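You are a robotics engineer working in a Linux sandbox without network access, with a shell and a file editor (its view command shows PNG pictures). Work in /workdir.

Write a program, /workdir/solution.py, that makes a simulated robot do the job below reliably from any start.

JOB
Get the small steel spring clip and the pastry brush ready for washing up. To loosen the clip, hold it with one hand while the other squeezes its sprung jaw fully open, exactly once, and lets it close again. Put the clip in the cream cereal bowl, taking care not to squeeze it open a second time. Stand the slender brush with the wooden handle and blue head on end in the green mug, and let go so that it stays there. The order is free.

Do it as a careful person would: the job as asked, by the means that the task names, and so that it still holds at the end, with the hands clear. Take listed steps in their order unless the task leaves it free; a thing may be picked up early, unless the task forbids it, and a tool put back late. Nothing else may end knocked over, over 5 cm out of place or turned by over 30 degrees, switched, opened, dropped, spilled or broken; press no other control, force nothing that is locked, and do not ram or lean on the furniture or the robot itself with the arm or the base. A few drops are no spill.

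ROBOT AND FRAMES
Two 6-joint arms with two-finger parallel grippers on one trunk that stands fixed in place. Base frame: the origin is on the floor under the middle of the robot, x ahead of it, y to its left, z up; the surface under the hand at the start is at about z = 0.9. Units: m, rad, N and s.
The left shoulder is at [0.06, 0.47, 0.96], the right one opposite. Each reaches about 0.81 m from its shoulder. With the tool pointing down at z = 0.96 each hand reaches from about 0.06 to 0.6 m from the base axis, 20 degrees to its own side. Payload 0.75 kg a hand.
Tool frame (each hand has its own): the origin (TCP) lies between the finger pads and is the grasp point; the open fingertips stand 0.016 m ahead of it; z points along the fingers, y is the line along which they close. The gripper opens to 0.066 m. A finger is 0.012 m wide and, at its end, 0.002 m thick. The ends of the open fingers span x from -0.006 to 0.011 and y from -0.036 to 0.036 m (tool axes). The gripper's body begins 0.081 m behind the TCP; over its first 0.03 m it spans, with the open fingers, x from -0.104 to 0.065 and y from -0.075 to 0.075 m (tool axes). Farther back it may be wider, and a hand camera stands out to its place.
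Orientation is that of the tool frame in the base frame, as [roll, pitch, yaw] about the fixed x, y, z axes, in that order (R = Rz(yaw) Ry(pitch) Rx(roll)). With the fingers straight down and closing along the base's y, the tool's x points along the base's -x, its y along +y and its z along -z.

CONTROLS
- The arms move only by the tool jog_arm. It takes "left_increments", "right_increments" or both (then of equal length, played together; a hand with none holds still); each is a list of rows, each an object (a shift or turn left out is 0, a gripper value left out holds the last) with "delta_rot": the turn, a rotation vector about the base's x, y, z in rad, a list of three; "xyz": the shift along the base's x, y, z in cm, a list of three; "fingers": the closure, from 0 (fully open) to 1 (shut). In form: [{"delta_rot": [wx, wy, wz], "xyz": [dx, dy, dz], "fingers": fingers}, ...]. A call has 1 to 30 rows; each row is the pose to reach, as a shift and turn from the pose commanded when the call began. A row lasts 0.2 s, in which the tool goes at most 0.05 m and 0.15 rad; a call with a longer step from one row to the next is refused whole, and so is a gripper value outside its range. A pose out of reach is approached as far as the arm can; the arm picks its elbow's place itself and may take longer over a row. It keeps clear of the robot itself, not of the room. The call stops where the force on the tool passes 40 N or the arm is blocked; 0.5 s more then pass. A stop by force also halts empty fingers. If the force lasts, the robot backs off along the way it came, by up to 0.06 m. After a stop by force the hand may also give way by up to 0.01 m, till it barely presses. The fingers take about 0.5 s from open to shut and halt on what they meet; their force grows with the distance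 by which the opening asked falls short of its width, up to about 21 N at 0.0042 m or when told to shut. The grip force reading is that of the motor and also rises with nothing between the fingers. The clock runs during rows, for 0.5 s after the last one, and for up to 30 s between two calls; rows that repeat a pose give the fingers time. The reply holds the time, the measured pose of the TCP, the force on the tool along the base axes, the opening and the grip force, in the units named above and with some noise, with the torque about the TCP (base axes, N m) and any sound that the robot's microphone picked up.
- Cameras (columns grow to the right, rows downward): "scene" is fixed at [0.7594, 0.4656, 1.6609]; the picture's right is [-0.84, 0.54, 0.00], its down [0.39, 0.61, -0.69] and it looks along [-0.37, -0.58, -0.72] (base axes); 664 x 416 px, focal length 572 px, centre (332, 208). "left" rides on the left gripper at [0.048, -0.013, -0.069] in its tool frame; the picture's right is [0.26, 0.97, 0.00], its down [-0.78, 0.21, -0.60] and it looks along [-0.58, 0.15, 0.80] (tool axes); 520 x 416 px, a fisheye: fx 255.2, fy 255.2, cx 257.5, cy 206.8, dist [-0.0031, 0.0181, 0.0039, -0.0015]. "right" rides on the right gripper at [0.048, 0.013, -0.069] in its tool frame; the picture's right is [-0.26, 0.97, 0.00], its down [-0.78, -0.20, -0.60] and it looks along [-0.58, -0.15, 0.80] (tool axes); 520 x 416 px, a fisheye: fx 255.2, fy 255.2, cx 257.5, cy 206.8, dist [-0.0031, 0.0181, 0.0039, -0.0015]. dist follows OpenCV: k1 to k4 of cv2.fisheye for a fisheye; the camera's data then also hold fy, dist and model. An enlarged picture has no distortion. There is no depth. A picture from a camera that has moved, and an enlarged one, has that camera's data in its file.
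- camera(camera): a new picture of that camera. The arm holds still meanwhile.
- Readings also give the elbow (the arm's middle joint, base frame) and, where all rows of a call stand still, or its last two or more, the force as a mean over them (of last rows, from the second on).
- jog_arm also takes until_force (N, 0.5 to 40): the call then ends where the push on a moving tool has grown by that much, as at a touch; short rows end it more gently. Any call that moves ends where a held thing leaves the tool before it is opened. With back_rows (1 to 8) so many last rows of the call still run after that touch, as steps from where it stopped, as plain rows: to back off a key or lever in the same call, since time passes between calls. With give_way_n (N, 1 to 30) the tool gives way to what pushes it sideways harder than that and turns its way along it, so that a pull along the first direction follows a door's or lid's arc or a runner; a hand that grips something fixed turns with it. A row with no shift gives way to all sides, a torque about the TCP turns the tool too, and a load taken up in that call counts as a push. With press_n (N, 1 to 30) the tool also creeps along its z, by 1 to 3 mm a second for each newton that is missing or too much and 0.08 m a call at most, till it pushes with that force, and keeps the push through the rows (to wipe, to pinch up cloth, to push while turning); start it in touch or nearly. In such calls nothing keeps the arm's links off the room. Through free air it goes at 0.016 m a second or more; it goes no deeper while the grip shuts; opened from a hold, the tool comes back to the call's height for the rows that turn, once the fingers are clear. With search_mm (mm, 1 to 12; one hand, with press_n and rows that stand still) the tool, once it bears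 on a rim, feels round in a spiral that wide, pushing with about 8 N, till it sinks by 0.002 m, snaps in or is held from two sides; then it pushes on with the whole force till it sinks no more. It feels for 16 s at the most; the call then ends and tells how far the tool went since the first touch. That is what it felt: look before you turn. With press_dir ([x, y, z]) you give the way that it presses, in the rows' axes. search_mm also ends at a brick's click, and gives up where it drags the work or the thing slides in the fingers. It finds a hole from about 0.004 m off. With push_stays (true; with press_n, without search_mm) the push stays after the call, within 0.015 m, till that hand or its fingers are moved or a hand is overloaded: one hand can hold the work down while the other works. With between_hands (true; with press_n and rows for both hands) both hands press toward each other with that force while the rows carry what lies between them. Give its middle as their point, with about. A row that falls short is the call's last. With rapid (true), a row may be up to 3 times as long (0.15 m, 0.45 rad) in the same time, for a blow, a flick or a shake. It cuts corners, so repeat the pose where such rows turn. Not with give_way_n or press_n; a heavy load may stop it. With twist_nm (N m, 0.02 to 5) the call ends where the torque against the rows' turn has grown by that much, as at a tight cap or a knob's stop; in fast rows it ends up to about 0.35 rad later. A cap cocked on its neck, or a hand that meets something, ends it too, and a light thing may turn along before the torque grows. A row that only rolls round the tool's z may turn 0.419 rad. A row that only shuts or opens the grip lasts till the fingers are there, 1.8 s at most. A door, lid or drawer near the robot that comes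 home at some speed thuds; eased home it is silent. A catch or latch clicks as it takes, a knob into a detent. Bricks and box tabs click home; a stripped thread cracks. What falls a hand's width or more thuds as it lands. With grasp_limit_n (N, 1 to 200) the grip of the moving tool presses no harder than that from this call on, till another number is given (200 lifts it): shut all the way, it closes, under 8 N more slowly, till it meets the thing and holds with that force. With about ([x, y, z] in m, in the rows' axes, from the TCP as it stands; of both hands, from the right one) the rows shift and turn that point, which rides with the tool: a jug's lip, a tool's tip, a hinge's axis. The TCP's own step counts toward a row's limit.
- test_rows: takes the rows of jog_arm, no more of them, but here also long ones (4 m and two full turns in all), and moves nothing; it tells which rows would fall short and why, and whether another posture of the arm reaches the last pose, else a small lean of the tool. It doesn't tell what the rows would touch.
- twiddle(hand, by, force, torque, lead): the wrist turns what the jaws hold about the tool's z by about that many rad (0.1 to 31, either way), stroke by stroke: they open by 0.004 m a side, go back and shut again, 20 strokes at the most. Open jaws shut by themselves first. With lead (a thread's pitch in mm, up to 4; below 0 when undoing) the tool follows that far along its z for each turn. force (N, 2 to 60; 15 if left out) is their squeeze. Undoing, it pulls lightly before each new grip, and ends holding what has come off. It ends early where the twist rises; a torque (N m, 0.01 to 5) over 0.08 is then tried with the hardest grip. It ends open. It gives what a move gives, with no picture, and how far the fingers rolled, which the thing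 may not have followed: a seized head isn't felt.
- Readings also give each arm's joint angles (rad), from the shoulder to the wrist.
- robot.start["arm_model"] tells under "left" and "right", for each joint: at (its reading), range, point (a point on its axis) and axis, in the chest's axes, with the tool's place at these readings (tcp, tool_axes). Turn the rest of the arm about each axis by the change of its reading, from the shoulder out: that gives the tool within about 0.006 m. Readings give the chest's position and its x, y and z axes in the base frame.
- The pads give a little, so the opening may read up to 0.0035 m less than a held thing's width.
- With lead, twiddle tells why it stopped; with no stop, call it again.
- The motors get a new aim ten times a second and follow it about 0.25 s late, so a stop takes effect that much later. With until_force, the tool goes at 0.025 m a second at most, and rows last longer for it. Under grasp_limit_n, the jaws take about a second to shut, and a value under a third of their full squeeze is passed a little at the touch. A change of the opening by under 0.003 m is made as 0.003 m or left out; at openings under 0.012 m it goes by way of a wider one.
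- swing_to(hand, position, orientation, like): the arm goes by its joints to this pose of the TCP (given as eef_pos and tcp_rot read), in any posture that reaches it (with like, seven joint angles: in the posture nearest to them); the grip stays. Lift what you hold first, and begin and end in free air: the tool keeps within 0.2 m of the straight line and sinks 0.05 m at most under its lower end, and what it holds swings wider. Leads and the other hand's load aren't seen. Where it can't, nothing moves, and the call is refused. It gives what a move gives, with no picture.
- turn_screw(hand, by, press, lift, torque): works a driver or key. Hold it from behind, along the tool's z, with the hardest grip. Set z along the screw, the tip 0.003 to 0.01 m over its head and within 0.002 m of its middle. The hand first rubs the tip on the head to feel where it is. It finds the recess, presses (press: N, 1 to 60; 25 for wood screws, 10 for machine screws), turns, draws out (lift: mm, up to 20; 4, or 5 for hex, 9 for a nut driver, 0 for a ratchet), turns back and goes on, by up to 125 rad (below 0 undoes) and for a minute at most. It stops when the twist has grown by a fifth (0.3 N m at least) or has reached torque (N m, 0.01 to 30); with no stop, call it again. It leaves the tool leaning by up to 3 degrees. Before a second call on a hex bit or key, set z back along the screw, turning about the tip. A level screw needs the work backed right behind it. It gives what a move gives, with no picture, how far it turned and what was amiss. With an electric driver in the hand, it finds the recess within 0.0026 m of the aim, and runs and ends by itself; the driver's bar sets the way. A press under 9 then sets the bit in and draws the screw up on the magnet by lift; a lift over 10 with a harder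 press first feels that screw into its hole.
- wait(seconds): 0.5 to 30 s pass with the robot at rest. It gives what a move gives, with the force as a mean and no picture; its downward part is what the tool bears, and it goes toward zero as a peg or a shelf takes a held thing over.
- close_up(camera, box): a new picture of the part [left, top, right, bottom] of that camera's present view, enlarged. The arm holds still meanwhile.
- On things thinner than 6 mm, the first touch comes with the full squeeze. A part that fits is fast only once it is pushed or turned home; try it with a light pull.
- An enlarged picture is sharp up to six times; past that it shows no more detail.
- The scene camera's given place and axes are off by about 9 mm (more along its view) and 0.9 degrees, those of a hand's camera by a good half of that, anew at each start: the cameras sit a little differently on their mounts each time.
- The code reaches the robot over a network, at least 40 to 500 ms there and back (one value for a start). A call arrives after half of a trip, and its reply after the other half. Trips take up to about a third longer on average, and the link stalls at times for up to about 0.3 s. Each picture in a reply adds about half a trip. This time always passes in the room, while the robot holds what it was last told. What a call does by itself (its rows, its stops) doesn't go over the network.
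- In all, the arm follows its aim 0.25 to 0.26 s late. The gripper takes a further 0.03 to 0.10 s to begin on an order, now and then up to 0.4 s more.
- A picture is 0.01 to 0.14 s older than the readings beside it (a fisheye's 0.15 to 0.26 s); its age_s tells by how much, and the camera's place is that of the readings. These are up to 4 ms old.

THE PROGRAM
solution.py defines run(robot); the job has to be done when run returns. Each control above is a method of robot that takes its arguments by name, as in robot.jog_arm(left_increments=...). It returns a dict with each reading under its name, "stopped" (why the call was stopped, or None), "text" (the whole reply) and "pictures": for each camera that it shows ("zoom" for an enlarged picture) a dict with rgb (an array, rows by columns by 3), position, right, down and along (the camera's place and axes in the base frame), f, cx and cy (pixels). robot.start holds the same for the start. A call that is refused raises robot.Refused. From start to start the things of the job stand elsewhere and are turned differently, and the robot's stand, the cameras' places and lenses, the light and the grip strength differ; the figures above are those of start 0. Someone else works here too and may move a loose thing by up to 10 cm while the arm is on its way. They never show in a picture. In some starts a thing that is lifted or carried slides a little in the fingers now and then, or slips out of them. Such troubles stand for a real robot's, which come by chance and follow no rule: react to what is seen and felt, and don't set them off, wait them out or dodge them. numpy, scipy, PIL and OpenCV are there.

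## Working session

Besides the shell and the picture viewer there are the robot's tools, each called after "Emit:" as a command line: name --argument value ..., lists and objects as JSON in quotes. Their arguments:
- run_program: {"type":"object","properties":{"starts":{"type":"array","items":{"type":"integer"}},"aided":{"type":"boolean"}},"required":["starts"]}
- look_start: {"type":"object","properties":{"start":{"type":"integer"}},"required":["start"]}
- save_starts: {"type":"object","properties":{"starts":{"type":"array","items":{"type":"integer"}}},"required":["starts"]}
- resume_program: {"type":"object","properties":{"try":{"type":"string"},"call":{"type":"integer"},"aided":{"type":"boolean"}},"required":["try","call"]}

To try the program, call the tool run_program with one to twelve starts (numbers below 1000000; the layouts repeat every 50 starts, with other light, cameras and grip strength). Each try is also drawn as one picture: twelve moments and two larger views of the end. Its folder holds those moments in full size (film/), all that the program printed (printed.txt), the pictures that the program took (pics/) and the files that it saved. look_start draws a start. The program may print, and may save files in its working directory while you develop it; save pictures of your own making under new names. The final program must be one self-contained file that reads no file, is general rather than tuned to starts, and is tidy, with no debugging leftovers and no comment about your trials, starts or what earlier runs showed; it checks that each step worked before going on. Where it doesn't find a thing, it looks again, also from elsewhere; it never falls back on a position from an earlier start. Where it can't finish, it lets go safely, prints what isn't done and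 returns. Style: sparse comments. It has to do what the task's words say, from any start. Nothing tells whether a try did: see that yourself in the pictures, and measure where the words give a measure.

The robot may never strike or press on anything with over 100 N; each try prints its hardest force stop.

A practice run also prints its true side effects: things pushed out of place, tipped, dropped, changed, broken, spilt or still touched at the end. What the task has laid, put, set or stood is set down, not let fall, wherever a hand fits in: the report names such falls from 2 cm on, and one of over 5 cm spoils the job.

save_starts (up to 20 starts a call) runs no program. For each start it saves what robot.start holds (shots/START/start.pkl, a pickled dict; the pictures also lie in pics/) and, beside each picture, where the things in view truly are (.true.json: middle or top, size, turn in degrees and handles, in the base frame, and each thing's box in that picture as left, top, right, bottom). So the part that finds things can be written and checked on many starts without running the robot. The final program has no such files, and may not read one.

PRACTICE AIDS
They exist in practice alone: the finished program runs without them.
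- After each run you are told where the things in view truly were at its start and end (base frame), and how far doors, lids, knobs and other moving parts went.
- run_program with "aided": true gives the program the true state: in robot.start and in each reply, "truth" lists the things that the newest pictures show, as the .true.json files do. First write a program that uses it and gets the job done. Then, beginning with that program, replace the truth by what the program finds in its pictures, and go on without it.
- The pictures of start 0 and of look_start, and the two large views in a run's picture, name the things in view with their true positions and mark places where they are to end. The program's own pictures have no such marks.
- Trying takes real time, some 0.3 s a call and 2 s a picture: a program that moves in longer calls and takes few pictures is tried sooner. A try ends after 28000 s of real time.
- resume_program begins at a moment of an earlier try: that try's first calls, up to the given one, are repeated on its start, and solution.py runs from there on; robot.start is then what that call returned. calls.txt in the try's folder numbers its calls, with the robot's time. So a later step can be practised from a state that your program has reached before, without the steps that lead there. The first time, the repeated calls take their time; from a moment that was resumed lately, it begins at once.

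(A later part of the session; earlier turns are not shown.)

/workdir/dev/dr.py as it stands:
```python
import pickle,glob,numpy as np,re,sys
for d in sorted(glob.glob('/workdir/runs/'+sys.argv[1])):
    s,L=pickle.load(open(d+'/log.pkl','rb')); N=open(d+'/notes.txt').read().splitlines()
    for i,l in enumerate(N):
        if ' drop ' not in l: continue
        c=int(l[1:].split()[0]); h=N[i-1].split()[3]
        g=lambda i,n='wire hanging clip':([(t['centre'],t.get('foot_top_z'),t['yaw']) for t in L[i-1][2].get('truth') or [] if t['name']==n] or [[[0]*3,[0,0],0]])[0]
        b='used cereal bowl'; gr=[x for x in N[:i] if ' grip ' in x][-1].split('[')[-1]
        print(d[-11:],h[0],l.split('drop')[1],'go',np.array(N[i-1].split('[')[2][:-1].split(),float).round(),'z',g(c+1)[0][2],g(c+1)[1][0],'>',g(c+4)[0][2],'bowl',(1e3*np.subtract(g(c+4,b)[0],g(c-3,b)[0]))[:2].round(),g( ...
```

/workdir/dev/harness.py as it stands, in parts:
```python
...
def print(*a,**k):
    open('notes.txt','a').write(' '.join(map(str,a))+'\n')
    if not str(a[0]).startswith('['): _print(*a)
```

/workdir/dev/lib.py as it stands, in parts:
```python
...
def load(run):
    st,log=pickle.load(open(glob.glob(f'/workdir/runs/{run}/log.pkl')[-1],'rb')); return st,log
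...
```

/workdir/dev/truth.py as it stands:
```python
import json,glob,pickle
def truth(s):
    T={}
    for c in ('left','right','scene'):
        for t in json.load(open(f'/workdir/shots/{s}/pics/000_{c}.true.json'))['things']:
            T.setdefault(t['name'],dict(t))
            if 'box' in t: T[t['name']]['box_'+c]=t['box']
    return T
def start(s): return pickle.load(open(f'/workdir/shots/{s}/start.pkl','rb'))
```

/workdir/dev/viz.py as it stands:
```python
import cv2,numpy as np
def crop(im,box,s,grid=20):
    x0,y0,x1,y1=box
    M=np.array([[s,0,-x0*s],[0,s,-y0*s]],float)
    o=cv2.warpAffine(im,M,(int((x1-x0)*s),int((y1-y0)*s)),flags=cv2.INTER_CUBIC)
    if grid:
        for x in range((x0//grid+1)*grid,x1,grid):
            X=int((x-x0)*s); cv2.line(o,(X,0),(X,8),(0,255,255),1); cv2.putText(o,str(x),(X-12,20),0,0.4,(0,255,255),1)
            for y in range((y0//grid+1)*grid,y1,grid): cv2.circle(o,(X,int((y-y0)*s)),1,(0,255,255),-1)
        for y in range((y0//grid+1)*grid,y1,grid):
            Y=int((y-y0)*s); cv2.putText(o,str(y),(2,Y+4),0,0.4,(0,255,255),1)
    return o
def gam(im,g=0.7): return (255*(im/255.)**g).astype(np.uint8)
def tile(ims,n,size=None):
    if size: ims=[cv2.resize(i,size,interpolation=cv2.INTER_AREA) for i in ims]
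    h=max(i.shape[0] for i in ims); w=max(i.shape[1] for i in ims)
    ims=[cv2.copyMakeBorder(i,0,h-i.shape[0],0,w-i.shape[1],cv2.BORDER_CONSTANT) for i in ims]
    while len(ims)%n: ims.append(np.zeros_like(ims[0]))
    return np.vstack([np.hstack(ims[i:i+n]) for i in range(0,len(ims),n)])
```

Emit:
run_program --starts '[433,2002,2103,2205,2306,2407,2509,2610,2711,2813,2914,3025]' --aided true

```text
start 433: the program ran to its end; ended at 270 s after 131 calls; force stops 0; side effects: none; picture: runs/022_start433/film.png
truly, at the start (base frame, m): wire hanging clip middle [0.434, 0.126, 0.906], turned -115.0 degrees; clip jaw middle [0.412, 0.135, 0.925], turned to -20.0 degrees (shut -20.0, open 24.0); used cereal bowl middle [0.635, 0.013, 0.934], turned 51.0 degrees; oil brush middle [0.348, -0.264, 0.906], turned -145.0 degrees; mug top [0.547, -0.186, 0.907], turned 167.0 degrees; used mug middle [0.53, -0.182, 0.947], turned 167.0 degrees; used teaspoon middle [0.56, 0.16, 0.907], turned -10.0 degrees; cutlery unit drawer middle [0.498, 0.07, 0.777], slid to 0.0 (shut 0.0, open 0.565)
truly, at the end (base frame, m): wire hanging clip middle [0.628, 0.017, 0.941], turned 144.0 degrees; used cereal bowl middle [0.635, 0.013, 0.934], turned 52.0 degrees; oil brush middle [0.565, -0.158, 1.003], turned -122.0 degrees; mug top [0.547, -0.186, 0.907], turned 167.0 degrees; burnt milk pan middle [0.565, -0.45, 0.949], turned -82.0 degrees; dial middle [0.565, -0.66, 0.948], turned to 0.0 degrees (shut 0.0, open 355.0); used mug middle [0.53, -0.182, 0.947], turned 167.0 degrees; kitchen timer middle [0.565, -0.66, 0.917], turned -90.0 degrees
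truly, parts that move: clip jaw turns from -20 (shut) to 24 (open) degrees: -20 at the start, -20 to 24 on the way, -20 at the end; cutlery unit drawer slides from 0 (shut) to 565 (open) mm: 0 at the start, 0 to 0 on the way, 0 at the end; dial turns from 0 (shut) to 355 (open) degrees: 0 at the start, 0 to 0 on the way, 0 at the end
Done.

start 2002: the program ran to its end; ended at 280 s after 125 calls; force stops 0; side effects: none; picture: runs/022_start2002/film.png
truly, at the start (base frame, m): wire hanging clip middle [0.274, 0.172, 0.906], turned -93.0 degrees; clip jaw middle [0.25, 0.173, 0.925], turned to -20.0 degrees (shut -20.0, open 24.0); used cereal bowl middle [0.626, 0.06, 0.934], turned -89.0 degrees; oil brush middle [0.354, -0.102, 0.906], turned 23.0 degrees; mug top [0.541, -0.142, 0.907], turned 110.0 degrees; used mug middle [0.535, -0.125, 0.947], turned 110.0 degrees; burnt milk pan middle [0.565, -0.35, 0.949], turned -82.0 degrees; used teaspoon middle [0.56, 0.26, 0.907], turned -10.0 degrees; cutlery unit drawer middle [0.498, 0.17, 0.777], slid to 0.0 (shut 0.0, open 0.565)
truly, at the end (base frame, m): wire hanging clip middle [0.636, 0.064, 0.924], turned -175.0 degrees; clip jaw middle [0.608, 0.055, 0.915], turned to -20.0 degrees (shut -20.0, open 24.0); used cereal bowl middle [0.626, 0.06, 0.934], turned -89.0 degrees; oil brush middle [0.562, -0.115, 1.005], turned -134.0 degrees; mug top [0.541, -0.142, 0.907], turned 110.0 degrees; dial middle [0.565, -0.56, 0.948], turned to 0.0 degrees (shut 0.0, open 355.0); kitchen timer middle [0.565, -0.56, 0.917], turned -90.0 degrees; burnt milk pan middle [0.565, -0.35, 0.949], turned -82.0 degrees; used teaspoon middle [0.56, 0.26, 0.907], turned -10.0 degrees
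truly, parts that move: clip jaw turns from -20 (shut) to 24 (open) degrees: -20 at the start, -20 to 24 on the way, -20 at the end; cutlery unit drawer slides from 0 (shut) to 565 (open) mm: 0 at the start, 0 to 0 on the way, 0 at the end; dial turns from 0 (shut) to 355 (open) degrees: 0 at the start, 0 to 0 on the way, 0 at the end
Done.

start 2103: the program ran to its end; ended at 276 s after 122 calls; force stops 0; side effects: none; picture: runs/022_start2103/film.png
truly, at the start (base frame, m): wire hanging clip middle [0.4, 0.164, 0.906], turned -127.0 degrees; clip jaw middle [0.381, 0.178, 0.925], turned to -20.0 degrees (shut -20.0, open 24.0); used cereal bowl middle [0.561, 0.144, 0.934], turned -94.0 degrees; oil brush middle [0.369, -0.189, 0.906], turned 104.0 degrees; used mug middle [0.495, -0.067, 0.947], turned -21.0 degrees; burnt milk pan middle [0.565, -0.3, 0.949], turned -82.0 degrees; used teaspoon middle [0.56, 0.31, 0.907], turned -10.0 degrees; cutlery unit drawer middle [0.498, 0.22, 0.777], slid to 0.0 (shut 0.0, open 0.565)
truly, at the end (base frame, m): wire hanging clip middle [0.57, 0.148, 0.919], turned -58.0 degrees; clip jaw middle [0.548, 0.133, 0.935], turned to -20.0 degrees (shut -20.0, open 24.0); used cereal bowl middle [0.561, 0.144, 0.934], turned -94.0 degrees; oil brush middle [0.504, -0.039, 1.005], turned -137.0 degrees; mug top [0.478, -0.06, 0.907], turned -21.0 degrees; dial middle [0.565, -0.51, 0.948], turned to 0.0 degrees (shut 0.0, open 355.0); kitchen timer middle [0.565, -0.51, 0.917], turned -90.0 degrees; burnt milk pan middle [0.565, -0.3, 0.949], turned -82.0 degrees; used teaspoon middle [0.56, 0.31, 0.907], turned -10.0 degrees; kettle lid middle [0.644, -0.697, 1.115], turned to -0.0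 degrees (shut 0.0, open 82.0)
truly, parts that move: clip jaw turns from -20 (shut) to 24 (open) degrees: -20 at the start, -20 to 24 on the way, -20 at the end; cutlery unit drawer slides from 0 (shut) to 565 (open) mm: 0 at the start, 0 to 0 on the way, 0 at the end; dial turns from 0 (shut) to 355 (open) degrees: 0 at the start, 0 to 0 on the way, 0 at the end; kettle lid turns from 0 (shut) to 82 (open) degrees: -0 at the start, -0 to -0 on the way, -0 at the end
Done.

start 2205: the program ran to its end; ended at 288 s after 131 calls; force stops 0; side effects: none; picture: runs/022_start2205/film.png
truly, at the start (base frame, m): wire hanging clip middle [0.406, 0.227, 0.906], turned -86.0 degrees; clip jaw middle [0.382, 0.225, 0.925], turned to -20.0 degrees (shut -20.0, open 24.0); used cereal bowl middle [0.607, 0.177, 0.934], turned -2.0 degrees; oil brush middle [0.382, 0.01, 0.906], turned -78.0 degrees; mug top [0.515, -0.008, 0.907], turned 175.0 degrees; dial middle [0.565, -0.51, 0.948], turned to 0.0 degrees (shut 0.0, open 355.0); kitchen timer middle [0.565, -0.51, 0.917], turned -90.0 degrees; used teaspoon middle [0.56, 0.31, 0.907], turned -10.0 degrees; burnt milk pan middle [0.565, -0.3, 0.949], turned -82.0 degrees; used mug middle [0.497, -0.007, 0.947], turned 175.0 degrees; kettle lid middle [0.644, -0.697, 1.115], turned to -0.0 degrees (shut 0.0, open 82.0); cutlery unit drawer middle [0.498, 0.22, 0.777], slid to 0.0 (shut 0.0, open 0.565)
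truly, at the end (base frame, m): wire hanging clip middle [0.616, 0.18, 0.919], turned -66.0 degrees; clip jaw middle [0.592, 0.168, 0.935], turned to -20.0 degrees (shut -20.0, open 24.0); used cereal bowl middle [0.607, 0.177, 0.934], turned -2.0 degrees; oil brush middle [0.547, -0.018, 1.007], turned 159.0 degrees; mug top [0.515, -0.008, 0.907], turned 175.0 degrees; dial middle [0.565, -0.51, 0.948], turned to 0.0 degrees (shut 0.0, open 355.0); kitchen timer middle [0.565, -0.51, 0.917], turned -90.0 degrees; burnt milk pan middle [0.565, -0.3, 0.949], turned -82.0 degrees; used teaspoon middle [0.56, 0.31, 0.907], turned -10.0 degrees; kettle lid middle [0.644, -0.697, 1.115], turned to -0.0 degrees (shut 0.0, open 82.0)
truly, parts that move: clip jaw turns from -20 (shut) to 24 (open) degrees: -20 at the start, -20 to 24 on the way, -20 at the end; dial turns from 0 (shut) to 355 (open) degrees: 0 at the start, 0 to 0 on the way, 0 at the end; kettle lid turns from 0 (shut) to 82 (open) degrees: -0 at the start, -0 to -0 on the way, -0 at the end; cutlery unit drawer slides from 0 (shut) to 565 (open) mm: 0 at the start, 0 to 0 on the way, 0 at the end
Setback: the brush is not where it was.
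Done.

start 2306: the program ran to its end; ended at 365 s after 150 calls; force stops 0; side effects: none; picture: runs/022_start2306/film.png
truly, at the start (base frame, m): wire hanging clip middle [0.473, 0.124, 0.906], turned -78.0 degrees; clip jaw middle [0.449, 0.118, 0.925], turned to -20.0 degrees (shut -20.0, open 24.0); used cereal bowl middle [0.581, 0.044, 0.934], turned 61.0 degrees; oil brush middle [0.356, -0.25, 0.906], turned 160.0 degrees; used mug middle [0.535, -0.175, 0.947], turned 110.0 degrees; burnt milk pan middle [0.565, -0.4, 0.949], turned -82.0 degrees; used teaspoon middle [0.56, 0.21, 0.907], turned -10.0 degrees; sponge middle [0.665, -0.165, 0.916]; cutlery unit drawer middle [0.498, 0.12, 0.777], slid to 0.0 (shut 0.0, open 0.565)
truly, at the end (base frame, m): wire hanging clip middle [0.596, 0.108, 0.919], turned -48.0 degrees; used cereal bowl middle [0.589, 0.103, 0.934], turned 60.0 degrees; oil brush middle [0.574, -0.198, 1.005], turned 174.0 degrees; burnt milk pan middle [0.565, -0.4, 0.949], turned -82.0 degrees; dial middle [0.565, -0.61, 0.948], turned to 0.0 degrees (shut 0.0, open 355.0); kitchen timer middle [0.565, -0.61, 0.917], turned -90.0 degrees; used mug middle [0.535, -0.175, 0.947], turned 110.0 degrees
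truly, parts that move: clip jaw turns from -20 (shut) to 24 (open) degrees: -20 at the start, -20 to 24 on the way, -20 at the end; cutlery unit drawer slides from 0 (shut) to 565 (open) mm: 0 at the start, 0 to 0 on the way, 0 at the end; dial turns from 0 (shut) to 355 (open) degrees: 0 at the start, 0 to 0 on the way, 0 at the end
Setback: the clip lies otherwise than expected.
Done.

start 2407: the program ran to its end; ended at 290 s after 135 calls; force stops 1, the hardest at 42 N; side effects: none; picture: runs/022_start2407/film.png
truly, at the start (base frame, m): wire hanging clip middle [0.378, 0.053, 0.906], turned -123.0 degrees; clip jaw middle [0.357, 0.066, 0.925], turned to -20.0 degrees (shut -20.0, open 24.0); used cereal bowl middle [0.485, 0.113, 0.934], turned -91.0 degrees; oil brush middle [0.305, -0.207, 0.906], turned -13.0 degrees; mug top [0.491, -0.112, 0.907], turned 178.0 degrees; used mug middle [0.473, -0.112, 0.947], turned 178.0 degrees; burnt milk pan middle [0.565, -0.35, 0.949], turned -82.0 degrees; used teaspoon middle [0.56, 0.26, 0.907], turned -10.0 degrees; cutlery unit drawer middle [0.498, 0.17, 0.777], slid to 0.0 (shut 0.0, open 0.565)
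truly, at the end (base frame, m): wire hanging clip middle [0.487, 0.124, 0.92], turned -29.0 degrees; clip jaw middle [0.475, 0.1, 0.935], turned to -20.0 degrees (shut -20.0, open 24.0); used cereal bowl middle [0.485, 0.113, 0.934], turned -91.0 degrees; oil brush middle [0.513, -0.089, 0.999], turned -135.0 degrees; mug top [0.491, -0.112, 0.907], turned 178.0 degrees; dial middle [0.565, -0.56, 0.948], turned to 0.0 degrees (shut 0.0, open 355.0); burnt milk pan middle [0.565, -0.35, 0.949], turned -82.0 degrees; kitchen timer middle [0.565, -0.56, 0.917], turned -90.0 degrees
truly, parts that move: clip jaw turns from -20 (shut) to 24 (open) degrees: -20 at the start, -20 to 24 on the way, -20 at the end; cutlery unit drawer slides from 0 (shut) to 565 (open) mm: 0 at the start, 0 to 0 on the way, 0 at the end; dial turns from 0 (shut) to 355 (open) degrees: 0 at the start, 0 to 0 on the way, 0 at the end; left china cupboard door turns from 0 (shut) to 108 (open) degrees: 0 at the start, 0 to 0 on the way, 0 at the end
Setback: the right arm was stopped: stopped in row 5 (right hand): the force on the tool passed its limit at 42 N (the readings are from after the stop); the commanded pose is now the measured one.
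Done.

start 2509: the program ran to its end; ended at 276 s after 125 calls; force stops 0; side effects: none; picture: runs/022_start2509/film.png
truly, at the start (base frame, m): wire hanging clip middle [0.249, 0.194, 0.906], turned -15.0 degrees; clip jaw middle [0.244, 0.17, 0.925], turned to -20.0 degrees (shut -20.0, open 24.0); used cereal bowl middle [0.656, 0.118, 0.934], turned 91.0 degrees; oil brush middle [0.305, -0.186, 0.906], turned -129.0 degrees; used mug middle [0.47, -0.079, 0.947], turned -174.0 degrees; used teaspoon middle [0.56, 0.26, 0.907], turned -10.0 degrees; burnt milk pan middle [0.565, -0.35, 0.949], turned -82.0 degrees; cutlery unit drawer middle [0.498, 0.17, 0.777], slid to 0.0 (shut 0.0, open 0.565)
truly, at the end (base frame, m): wire hanging clip middle [0.668, 0.12, 0.925], turned 160.0 degrees; clip jaw middle [0.639, 0.125, 0.915], turned to -20.0 degrees (shut -20.0, open 24.0); used cereal bowl middle [0.656, 0.118, 0.934], turned 91.0 degrees; oil brush middle [0.518, -0.083, 0.998], turned 174.0 degrees; mug top [0.488, -0.077, 0.907], turned -174.0 degrees; dial middle [0.565, -0.56, 0.948], turned to 0.0 degrees (shut 0.0, open 355.0); kitchen timer middle [0.565, -0.56, 0.917], turned -90.0 degrees; burnt milk pan middle [0.565, -0.35, 0.949], turned -82.0 degrees
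truly, parts that move: clip jaw turns from -20 (shut) to 24 (open) degrees: -20 at the start, -20 to 24 on the way, -20 at the end; cutlery unit drawer slides from 0 (shut) to 565 (open) mm: 0 at the start, 0 to 0 on the way, 0 at the end; dial turns from 0 (shut) to 355 (open) degrees: 0 at the start, 0 to 0 on the way, 0 at the end
Done.

start 2610: the program ran to its end; ended at 259 s after 120 calls; force stops 0; side effects: none; picture: runs/022_start2610/film.png
truly, at the start (base frame, m): wire hanging clip middle [0.459, 0.107, 0.906], turned -48.0 degrees; clip jaw middle [0.441, 0.09, 0.925], turned to -20.0 degrees (shut -20.0, open 24.0); used cereal bowl middle [0.64, 0.051, 0.934], turned 178.0 degrees; oil brush middle [0.301, -0.191, 0.906], turned 170.0 degrees; used mug middle [0.498, -0.114, 0.947], turned -29.0 degrees; burnt milk pan middle [0.565, -0.35, 0.949], turned -82.0 degrees; used teaspoon middle [0.56, 0.26, 0.907], turned -10.0 degrees; cutlery unit drawer middle [0.498, 0.17, 0.777], slid to 0.0 (shut 0.0, open 0.565)
truly, at the end (base frame, m): wire hanging clip middle [0.648, 0.039, 0.92], turned -107.0 degrees; clip jaw middle [0.622, 0.049, 0.936], turned to -20.0 degrees (shut -20.0, open 24.0); used cereal bowl middle [0.64, 0.051, 0.934], turned 178.0 degrees; oil brush middle [0.515, -0.098, 1.007], turned -168.0 degrees; mug top [0.482, -0.105, 0.907], turned -29.0 degrees; dial middle [0.565, -0.56, 0.948], turned to 0.0 degrees (shut 0.0, open 355.0); kitchen timer middle [0.565, -0.56, 0.917], turned -90.0 degrees; burnt milk pan middle [0.565, -0.35, 0.949], turned -82.0 degrees; used teaspoon middle [0.56, 0.26, 0.907], turned -10.0 degrees
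truly, parts that move: clip jaw turns from -20 (shut) to 24 (open) degrees: -20 at the start, -20 to 24 on the way, -20 at the end; cutlery unit drawer slides from 0 (shut) to 565 (open) mm: 0 at the start, 0 to 0 on the way, 0 at the end; dial turns from 0 (shut) to 355 (open) degrees: 0 at the start, 0 to 0 on the way, 0 at the end
Done.

start 2711: the program ran to its end; ended at 317 s after 155 calls; force stops 0; side effects: none; picture: runs/022_start2711/film.png
truly, at the start (base frame, m): wire hanging clip middle [0.385, 0.158, 0.906], turned -134.0 degrees; clip jaw middle [0.367, 0.174, 0.925], turned to -20.0 degrees (shut -20.0, open 24.0); used cereal bowl middle [0.548, 0.152, 0.934], turned -55.0 degrees; oil brush middle [0.298, -0.134, 0.906], turned -176.0 degrees; mug top [0.487, -0.023, 0.907], turned -42.0 degrees; dial middle [0.565, -0.51, 0.948], turned to 0.0 degrees (shut 0.0, open 355.0); used mug middle [0.5, -0.035, 0.947], turned -42.0 degrees; kitchen timer middle [0.565, -0.51, 0.917], turned -90.0 degrees; used teaspoon middle [0.56, 0.31, 0.907], turned -10.0 degrees; burnt milk pan middle [0.565, -0.3, 0.949], turned -82.0 degrees; kettle lid middle [0.644, -0.697, 1.115], turned to -0.0 degrees (shut 0.0, open 82.0); cutlery unit drawer middle [0.498, 0.22, 0.777], slid to 0.0 (shut 0.0, open 0.565)
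truly, at the end (base frame, m): wire hanging clip middle [0.558, 0.15, 0.919], turned -95.0 degrees; clip jaw middle [0.532, 0.152, 0.935], turned to -20.0 degrees (shut -20.0, open 24.0); used cereal bowl middle [0.548, 0.152, 0.934], turned -55.0 degrees; oil brush middle [0.517, -0.008, 1.005], turned -152.0 degrees; mug top [0.487, -0.023, 0.907], turned -42.0 degrees; dial middle [0.565, -0.51, 0.948], turned to 0.0 degrees (shut 0.0, open 355.0); kitchen timer middle [0.565, -0.51, 0.917], turned -90.0 degrees; burnt milk pan middle [0.565, -0.3, 0.949], turned -82.0 degrees
truly, parts that move: clip jaw turns from -20 (shut) to 24 (open) degrees: -20 at the start, -20 to 24 on the way, -20 at the end; dial turns from 0 (shut) to 355 (open) degrees: 0 at the start, 0 to 0 on the way, 0 at the end; kettle lid turns from 0 (shut) to 82 (open) degrees: -0 at the start, -0 to -0 on the way, -0 at the end; cutlery unit drawer slides from 0 (shut) to 565 (open) mm: 0 at the start, 0 to 0 on the way, 0 at the end
Setback: the brush has left the right hand.
Done.

start 2813: the program ran to its end; ended at 327 s after 145 calls; force stops 0; side effects: none; picture: runs/022_start2813/film.png
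truly, at the start (base frame, m): wire hanging clip middle [0.383, 0.024, 0.906], turned -65.0 degrees; clip jaw middle [0.361, 0.013, 0.925], turned to -20.0 degrees (shut -20.0, open 24.0); used cereal bowl middle [0.621, 0.136, 0.934], turned -175.0 degrees; oil brush middle [0.308, -0.204, 0.906], turned -89.0 degrees; mug top [0.505, -0.125, 0.907], turned 143.0 degrees; used mug middle [0.491, -0.114, 0.947], turned 143.0 degrees; burnt milk pan middle [0.565, -0.35, 0.949], turned -82.0 degrees; used teaspoon middle [0.56, 0.26, 0.907], turned -10.0 degrees; sponge middle [0.665, -0.115, 0.916]
truly, at the end (base frame, m): wire hanging clip middle [0.625, 0.122, 0.927], turned -45.0 degrees; clip jaw middle [0.605, 0.141, 0.914], turned to -20.0 degrees (shut -20.0, open 24.0); used cereal bowl middle [0.621, 0.136, 0.934], turned -175.0 degrees; oil brush middle [0.524, -0.097, 1.006], turned -123.0 degrees; mug top [0.505, -0.125, 0.907], turned 143.0 degrees; dial middle [0.565, -0.56, 0.948], turned to 0.0 degrees (shut 0.0, open 355.0); burnt milk pan middle [0.565, -0.35, 0.949], turned -82.0 degrees; kitchen timer middle [0.565, -0.56, 0.917], turned -90.0 degrees; used teaspoon middle [0.56, 0.26, 0.907], turned -10.0 degrees
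truly, parts that move: clip jaw turns from -20 (shut) to 24 (open) degrees: -20 at the start, -20 to 24 on the way, -20 at the end; dial turns from 0 (shut) to 355 (open) degrees: 0 at the start, 0 to 0 on the way, 0 at the end; cutlery unit drawer slides from 0 (shut) to 565 (open) mm: 0 at the start, 0 to 0 on the way, 0 at the end; kettle lid turns from 0 (shut) to 82 (open) degrees: -0 at the start, -0 to -0 on the way, -0 at the end
Setback: the brush has left the right hand.
Done.

start 2914: the program ran to its end; ended at 278 s after 129 calls; force stops 0; side effects: none; picture: runs/022_start2914/film.png
truly, at the start (base frame, m): wire hanging clip middle [0.44, 0.04, 0.906], turned 171.0 degrees; clip jaw middle [0.443, 0.064, 0.925], turned to -20.0 degrees (shut -20.0, open 24.0); used cereal bowl middle [0.656, -0.116, 0.934], turned 154.0 degrees; oil brush middle [0.332, -0.315, 0.906], turned -10.0 degrees; mug top [0.525, -0.314, 0.907], turned 62.0 degrees; used mug middle [0.533, -0.298, 0.947], turned 62.0 degrees
truly, at the end (base frame, m): wire hanging clip middle [0.653, -0.106, 0.919], turned 9.0 degrees; clip jaw middle [0.659, -0.132, 0.935], turned to -20.0 degrees (shut -20.0, open 24.0); used cereal bowl middle [0.656, -0.116, 0.934], turned 154.0 degrees; oil brush middle [0.559, -0.319, 1.008], turned 180.0 degrees; mug top [0.525, -0.314, 0.907], turned 62.0 degrees; used mug middle [0.533, -0.298, 0.947], turned 62.0 degrees; burnt milk pan middle [0.565, -0.55, 0.949], turned -82.0 degrees
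truly, parts that move: clip jaw turns from -20 (shut) to 24 (open) degrees: -20 at the start, -20 to 24 on the way, -20 at the end
Done.

start 3025: the program ran to its end; ended at 288 s after 128 calls; force stops 0; side effects: none; picture: runs/022_start3025/film.png
truly, at the start (base frame, m): wire hanging clip middle [0.341, 0.175, 0.906], turned 69.0 degrees; clip jaw middle [0.364, 0.167, 0.925], turned to -20.0 degrees (shut -20.0, open 24.0); used cereal bowl middle [0.629, 0.089, 0.934], turned -164.0 degrees; oil brush middle [0.389, -0.11, 0.906], turned 14.0 degrees; mug top [0.584, -0.107, 0.907], turned -88.0 degrees; used mug middle [0.585, -0.125, 0.947], turned -88.0 degrees
truly, at the end (base frame, m): wire hanging clip middle [0.636, 0.096, 0.924], turned -180.0 degrees; clip jaw middle [0.607, 0.09, 0.915], turned to -20.0 degrees (shut -20.0, open 24.0); used cereal bowl middle [0.629, 0.089, 0.934], turned -164.0 degrees; oil brush middle [0.609, -0.086, 1.002], turned -142.0 degrees; mug top [0.584, -0.107, 0.907], turned -88.0 degrees; dial middle [0.615, -0.56, 0.948], turned to 0.0 degrees (shut 0.0, open 355.0); kitchen timer middle [0.615, -0.56, 0.917], turned -90.0 degrees; burnt milk pan middle [0.615, -0.35, 0.949], turned -82.0 degrees
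truly, parts that move: clip jaw turns from -20 (shut) to 24 (open) degrees: -20 at the start, -20 to 24 on the way, -20 at the end; dial turns from 0 (shut) to 355 (open) degrees: 0 at the start, 0 to 0 on the way, 0 at the end; cutlery unit drawer slides from 0 (shut) to 565 (open) mm: 0 at the start, 0 to 0 on the way, 0 at the end
Setback: the brush is not where it was.
Done.
```

```bash
cd /workdir/dev; python dr.py '022*'
```

```text
2_start2002 l  [-0.    -0.011  0.043] go [0. 3. 3.] z 0.943 0.902 > 0.924 bowl [0. 0.] 0.0 0.0 [  2. -24.   2.] jaw [-20.0]
2_start2103 l  [-0.     0.001  0.03 ] go [0. 0. 0.] z 0.927 0.887 > 0.919 bowl [0. 0.] 0.0 0.0 [-0. -9.  1.] jaw [-20.0]
2_start2205 l  [-0.004  0.001  0.032] go [-2.  1. -1.] z 0.93 0.889 > 0.919 bowl [0. 0.] 0.0 0.0 [-4. -5. -2.] jaw [-20.0]
2_start2306 l  [-0.008  0.001  0.034] go [ 0. -0. -2.] z 0.934 0.891 > 0.919 bowl [-1. -1.] 1.0 1.0 [  0. -23.   1.] jaw [-20.0]
2_start2407 r  [-0.011 -0.012  0.046] go [-2.  2.  3.] z 0.946 0.901 > 0.92 bowl [0. 0.] 0.0 0.0 [ 1. -2.  2.] jaw [-20.0]
2_start2509 l  [-0.005  0.002  0.043] go [-1. -0.  1.] z 0.944 0.902 > 0.925 bowl [0. 0.] 0.0 0.0 [ -1. -21.   1.] jaw [-20.0]
2_start2610 l  [-0.014  0.004  0.045] go [-0.  2.  2.] z 0.95 0.904 > 0.92 bowl [0. 0.] 0.0 0.0 [ 0. -8.  1.] jaw [-20.0]
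2_start2711 l  [ 0.001 -0.001  0.033] go [0. 0. 1.] z 0.932 0.89 > 0.919 bowl [0. 0.] 0.0 0.0 [ -5. -10.  -1.] jaw [-20.0]
2_start2813 l  [ 0.    -0.001  0.037] go [-1.  0.  4.] z 0.936 0.894 > 0.927 bowl [0. 0.] 0.0 0.0 [ -4. -12.  -1.] jaw [-20.0]
2_start2914 r  [-0.021 -0.003  0.042] go [-1.  2. -1.] z 0.945 0.901 > 0.919 bowl [0. 0.] 0.0 0.0 [  1. -21.   2.] jaw [-20.0]
2_start3025 l  [-0.     0.001  0.038] go [1. 1. 0.] z 0.94 0.897 > 0.924 bowl [0. 0.] 0.0 0.0 [ -1. -23.   1.] jaw [-20.0]
22_start433 l  [-0.013  0.001  0.044] go [-0. -1.  3.] z 0.948 0.906 > 0.941 bowl [0. 0.] 0.0 1.0 [  2. -23.   2.] jaw [-20.0]
```

```bash
cd /workdir/dev; export OMP_NUM_THREADS=1 OPENBLAS_NUM_THREADS=1; cat n.sh; sh n.sh 022_start2306 | cut -c1-170 | head -30; python - <<'EOF'
from lib import *
st,log=load('022_start2306'); last=None
for i,(n,k,r) in enumerate(log):
    for t in r.get('truth') or []:
        if t['name']=='used cereal bowl':
            if i<40 or t['centre']!=last: print(i+1,n,k.get('camera'),t['centre'],t['yaw'])
            last=t['centre']
    if n=='jog_arm' and i<40: print(i+1,r['left_eef_pos'],r['right_eef_pos'])
EOF
echo; grep -B8 -A8 STOPPED /workdir/runs/022_start2407/notes.txt | cut -c1-200; for s in 2711 2813; do echo; grep -B12 -A6 'has left' /workdir/runs/022_start$s/notes.txt | cut -c1-200; done
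```

```text
#!/bin/bash
grep -vE "${2:- go | close | jaw |SOUND|'name'| scene }" /workdir/runs/$1/notes.txt | sed 's/array//g; s/  */ /g; s/\(\.[0-9]\{3\}\)[0-9]*/\1/g' | cut -c1-150
[4 9s] survey (0.45, -0.15, 0.0) {'bowl': ([0.578, 0.046, 0.9 ]), 'mug': ([ 0.539, -0.184, 0.9 ]), 'brush': ([ 0.254, -0.211, 0.901])} [0.263 0.861 0.
[7 15s] survey (0.45, 0.15, 0.0) {'bowl': ([0.578, 0.046, 0.9 ]), 'mug': ([ 0.539, -0.184, 0.9 ]), 'brush': ([ 0.254, -0.211, 0.901])} [ 1.133 -0.457 
[7 15s] first [[ 18.241 -17.461 0. ]
 [ 0.97 -19.937 0. ]
 [ -2.456 -2.455 -0. ]
 [ 1.697 -4.162 0. ]
 [ 6.995 -16.004 0. ]
 [ 8.011 -33.371 -0. ]
 [ 3.034 -11.775 0. ]
 [ 2.983 -11.602 -0. ]
 [ 2.86 -12.101 -0. ]] {'bowl': ([0.581, 0.034, 0.9 ]), 'mug': ([ 0.542, -0.195, 0.9 ]), 'brush': ([ 0.257, -0.222, 0.9 ])}
[8 15s] survey None {'bowl': ([0.581, 0.034, 0.9 ]), 'mug': ([ 0.542, -0.195, 0.9 ]), 'brush': ([ 0.257, -0.222, 0.9 ])} None
[10 15s] spot 0.483 0.157 0 [0.452 0.111 0.901]
[10 15s] take clip False left 2.292
[13 25s] update clip [-3.9 10.383 1.649] [-0.445 3.043 0.51 ]
Setback: the clip lies otherwise than expected.
[13 25s] take clip False left inf
[13 25s] take clip True left 0.046
[16 36s] update clip [-0.78 2.151 2.531] [-3.095 0.848 -0.147]
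[20 46s] update clip [ 2.83 0.78 -2.355] [-3.448 0.996 0.564]
[23 52s] update clip [ 0.714 0.011 -1.277] [-1.003 2.359 0.499]
[27 60s] closed 0.011
[31 68s] grip 0.515 0.011 [60.556 0.652 12.151] [ 9.725 -1.649 -179.369]
[41 110s] take clip False left 0.006
[45 122s] update clip [-5.754 0.25 1.928] [ 1.384 2.083 -1.482]
[49 132s] update clip [ 1.502 -0.728 -0.867] [0.79 1.086 0.352]
[53 139s] update clip [ 0.575 -0.566 -0.188] [1.032 1.026 0.104]
[56 146s] closed 0.012
[58 150s] grip 0.545 0.012 [1.912 0.069 9.446] [ 0.138 -22.13 1.01 ]
[60 164s] grip 0.485 0.012 [ 1.796 -0.058 8.752] [ -0.438 -22.055 1.396]
1 camera scene [0.581, 0.044, 0.934] 61.0
2 jog_arm None [0.581, 0.044, 0.934] 61.0
2 [0.2799, 0.4532, 1.1754] [0.3003, -0.1885, 1.1553]
3 jog_arm None [0.581, 0.044, 0.934] 61.0
3 [0.2796, 0.4533, 1.1752] [0.3412, -0.2612, 1.1413]
4 camera right [0.581, 0.044, 0.934] 61.0
5 jog_arm None [0.581, 0.044, 0.934] 61.0
5 [0.2795, 0.4534, 1.175] [0.2809, -0.4517, 1.1751]
6 jog_arm None [0.581, 0.044, 0.934] 61.0
6 [0.341, 0.269, 1.1291] [0.2807, -0.4519, 1.1759]
7 camera left [0.581, 0.044, 0.934] 61.0
8 camera scene [0.581, 0.044, 0.934] 61.0
9 close_up scene [0.581, 0.044, 0.934] 61.0
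10 close_up scene [0.581, 0.044, 0.934] 61.0
11 jog_arm None [0.59, 0.104, 0.934] 59.0
11 [0.4861, 0.1431, 1.0356] [0.2801, -0.4523, 1.1771]
12 camera left [0.59, 0.104, 0.934] 59.0
13 close_up left [0.59, 0.104, 0.934] 59.0
14 jog_arm None [0.59, 0.104, 0.934] 59.0
14 [0.4435, 0.1212, 1.0461] [0.2795, -0.4525, 1.1783]
15 camera left [0.59, 0.104, 0.934] 59.0
16 close_up left [0.59, 0.104, 0.934] 59.0
17 jog_arm None [0.59, 0.104, 0.934] 59.0
17 [0.4421, 0.1244, 1.0345] [0.2793, -0.4525, 1.1786]
18 jog_arm None [0.59, 0.104, 0.934] 59.0
18 [0.4423, 0.1244, 1.0346] [0.2793, -0.4526, 1.1786]
19 jog_arm None [0.59, 0.104, 0.934] 59.0
19 [0.4415, 0.1248, 0.9617] [0.2791, -0.4526, 1.1788]
20 close_up left [0.59, 0.104, 0.934] 59.0
21 jog_arm None [0.59, 0.104, 0.934] 59.0
21 [0.4468, 0.1238, 0.9406] [0.2788, -0.4527, 1.1786]
22 jog_arm None [0.59, 0.104, 0.934] 59.0
22 [0.4468, 0.1237, 0.9324] [0.2787, -0.4528, 1.1786]
23 close_up left [0.59, 0.104, 0.934] 59.0
24 jog_arm None [0.59, 0.104, 0.934] 59.0
24 [0.4479, 0.1232, 0.9163] [0.2786, -0.4528, 1.1788]
25 jog_arm None [0.59, 0.104, 0.934] 59.0
25 [0.4477, 0.1231, 0.9162] [0.2786, -0.4528, 1.1788]
26 jog_arm None [0.59, 0.104, 0.934] 59.0
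26 [0.4477, 0.1231, 0.9162] [0.2785, -0.4528, 1.1788]
27 jog_arm None [0.59, 0.104, 0.934] 59.0
27 [0.4486, 0.1252, 0.9163] [0.2785, -0.4528, 1.1789]
28 jog_arm None [0.59, 0.104, 0.934] 59.0
28 [0.4517, 0.1184, 1.025] [0.2784, -0.4528, 1.179]
29 jog_arm None [0.59, 0.104, 0.934] 59.0
29 [0.4491, 0.1228, 1.0224] [0.2784, -0.4529, 1.179]
30 jog_arm None [0.59, 0.104, 0.934] 59.0
30 [0.4475, 0.1222, 1.0384] [0.2783, -0.4529, 1.179]
31 close_up left [0.59, 0.104, 0.934] 59.0
32 jog_arm None [0.59, 0.104, 0.934] 59.0
32 [0.3616, 0.1369, 1.0509] [0.2784, -0.4528, 1.1793]
33 jog_arm None [0.59, 0.104, 0.934] 59.0
33 [0.2923, 0.1674, 1.0398] [0.2784, -0.4528, 1.1794]
34 jog_arm None [0.59, 0.104, 0.934] 59.0
34 [0.2957, 0.167, 0.9268] [0.2783, -0.4528, 1.1794]
35 jog_arm None [0.59, 0.104, 0.934] 59.0
35 [0.2987, 0.1606, 0.9316] [0.2783, -0.4528, 1.1795]
36 jog_arm None [0.59, 0.104, 0.934] 59.0
36 [0.2961, 0.1635, 0.9311] [0.2783, -0.4528, 1.1795]
37 jog_arm None [0.59, 0.104, 0.934] 59.0
37 [0.2969, 0.1626, 0.9167] [0.2783, -0.4529, 1.1795]
38 jog_arm None [0.59, 0.104, 0.934] 59.0
38 [0.297, 0.1626, 0.9166] [0.2782, -0.4529, 1.1795]
39 jog_arm None [0.59, 0.104, 0.934] 59.0
39 [0.2969, 0.1624, 0.9167] [0.2782, -0.4529, 1.1795]
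40 jog_arm None [0.59, 0.104, 0.934] 59.0
40 [0.298, 0.1617, 0.9173] [0.2782, -0.4529, 1.1795]
100 jog_arm None [0.589, 0.103, 0.934] 60.0

[33 83s] go left [-0.943 -1.224 -0.592]
[34 83s] meet 0.5708 [ 1.45  -0.226  1.03 ] [ 0.407  0.203 -0.296]
[35 87s] go left [ 0.901  0.144 -1.382]
[36 88s] close 0.1667 0.0377 0.0347 0.0116 [-0.769  0.866 -1.557]
[37 90s] close 0.3333 0.0338 0.03 0.0116 [ 0.132 -0.293 -0.277]
[38 92s] close 0.5 0.0297 0.0261 0.0116 [-1.501 -0.134 -0.976]
[39 92s] jaw 0.6667 0.4331 5.3
[40 95s] close 0.6667 0.0255 0.0215 0.0116 [ 0.101 -1.236 -0.141]
[41 96s] STOPPED stopped in row 3 (left hand): the held thing left the tool; the commanded pose is now the measured one
[41 96s] SOUND heard thud
[41 96s] close 0.8333 0.0212 0.0182 0.0116 [ 1.919  0.83  -0.115]
[42 96s] jaw 1.0 0.4086 19.4
[43 99s] close 1.0 0.0168 0.0158 0.0116 [ 0.72   0.246 -1.336]
[45 101s] jaw 1.0 0.4072 24.0
[45 101s] full 0.0149
[46 104s] close 0.8333 0.0212 0.0218 0.0116 [ 0.239 -0.723 -1.013]
[47 106s] close 0.6667 0.0255 0.0248 0.0116 [-0.076  0.156 -1.836]
--
[75 182s] update brush [-23.551  14.935   9.518] [ 1.114  3.004 -1.746]
[76 186s] go right [-0.865  1.565 -4.345]
[79 192s] go right [-0.366  2.075 -0.332]
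[80 192s] update brush [ 1.842  0.823 -0.253] [ 0.274  0.991 -0.955]
[82 196s] go right [ 0.651 -0.593  0.321]
[83 196s] update brush [ 1.193  0.491 -1.464] [ 0.293  1.064 -0.087]
[84 198s] go right [-2.725 -1.323 -1.13 ]
[85 200s] go right [-2.293 -0.815  1.54 ]
[86 201s] STOPPED stopped in row 5 (right hand): the force on the tool passed its limit at 42 N (the readings are from after the stop); the commanded pose is now the measured one
Setback: the right arm was stopped: stopped in row 5 (right hand): the force on the tool passed its limit at 42 N (the readings are from after the stop); the commanded pose is now the measured one.
[87 206s] go right [ 1.838  1.821 -1.721]
[87 206s] take brush False right -0.0659
[91 215s] update brush [-3.739 -3.6    4.483] [0.59  3.62  0.605]
[92 218s] go right [ 0.489  0.325 -0.148]
[94 223s] go right [ 0.249 -2.338 -1.512]
[95 223s] update brush [ 3.241  1.375 -3.586] [ 0.295  1.066 -0.625]
[96 225s] go right [-0.41   1.106  0.76 ]

[76 174s] take brush False right 0.1378
[81 191s] update brush [15.537 -2.458 13.987] [-0.456  1.521  4.095]
[82 194s] go right [1.596 0.77  1.309]
[85 200s] go right [1.342 2.425 0.023]
[86 200s] update brush [ 1.28  -2.952 -2.88 ] [-0.432  0.2    0.486]
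[87 202s] go right [-1.437 -1.265  1.426]
[88 202s] update brush [-0.442 -0.516 -0.891] [-0.102  0.183 -0.019]
[89 204s] go right [-0.203 -0.077  0.709]
[90 206s] go right [ 0.125 -0.492  0.778]
[91 207s] go right [0.671 0.079 4.268]
[93 210s] closed 0.0158
[94 212s] STOPPED stopped in row 6 (right hand): the held thing left the tool; the commanded pose is now the measured one
Setback: the brush has left the right hand.
[97 227s] go right [-0.924 -0.076 -0.715]
[99 233s] go right [2.171 2.117 3.006]
[100 233s] survey None {'bowl': array([0.54 , 0.157, 0.9  ]), 'mug': array([ 0.479, -0.015,  0.9  ]), 'brush': array([ 0.182, -0.137,  0.9  ])} None
[100 233s] take brush False right 0.15
[104 244s] update brush [16.121 -3.051 13.441] [-0.315  0.797  4.002]
[105 247s] go right [ 0.512  0.336 -0.72 ]

[73 174s] take brush False right -0.0488
[78 195s] update brush [16.293 17.2   19.958] [2.07  0.21  1.262]
[79 198s] go right [ 1.564 -0.786 -0.371]
[81 203s] go right [-2.115 -1.274  1.896]
[82 203s] update brush [ 3.245  2.752 -1.899] [ 0.187  0.422 -0.291]
[83 205s] go right [ 0.874 -0.562 -1.508]
[84 205s] update brush [ 1.69   1.542 -1.531] [-0.823  0.624  0.003]
[85 208s] go right [-0.22  -0.21   1.117]
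[86 209s] go right [-0.29   0.393  0.153]
[87 211s] go right [0.023 0.087 2.953]
[89 214s] closed 0.0158
[90 216s] STOPPED stopped in row 8 (right hand): the held thing left the tool; the commanded pose is now the measured one
Setback: the brush has left the right hand.
[92 230s] go right [-1.987  1.565  0.676]
[94 236s] go right [ 2.676 -1.215 -0.566]
[95 236s] survey None {'bowl': array([0.611, 0.128, 0.9  ]), 'mug': array([ 0.492, -0.134,  0.9  ]), 'brush': array([ 0.291, -0.326,  0.895])} None
[95 236s] take brush False right -0.0528
[99 249s] update brush [17.824 15.922 20.226] [2.024 0.141 0.758]
[100 252s] go right [ 2.698 -0.276 -0.201]
```

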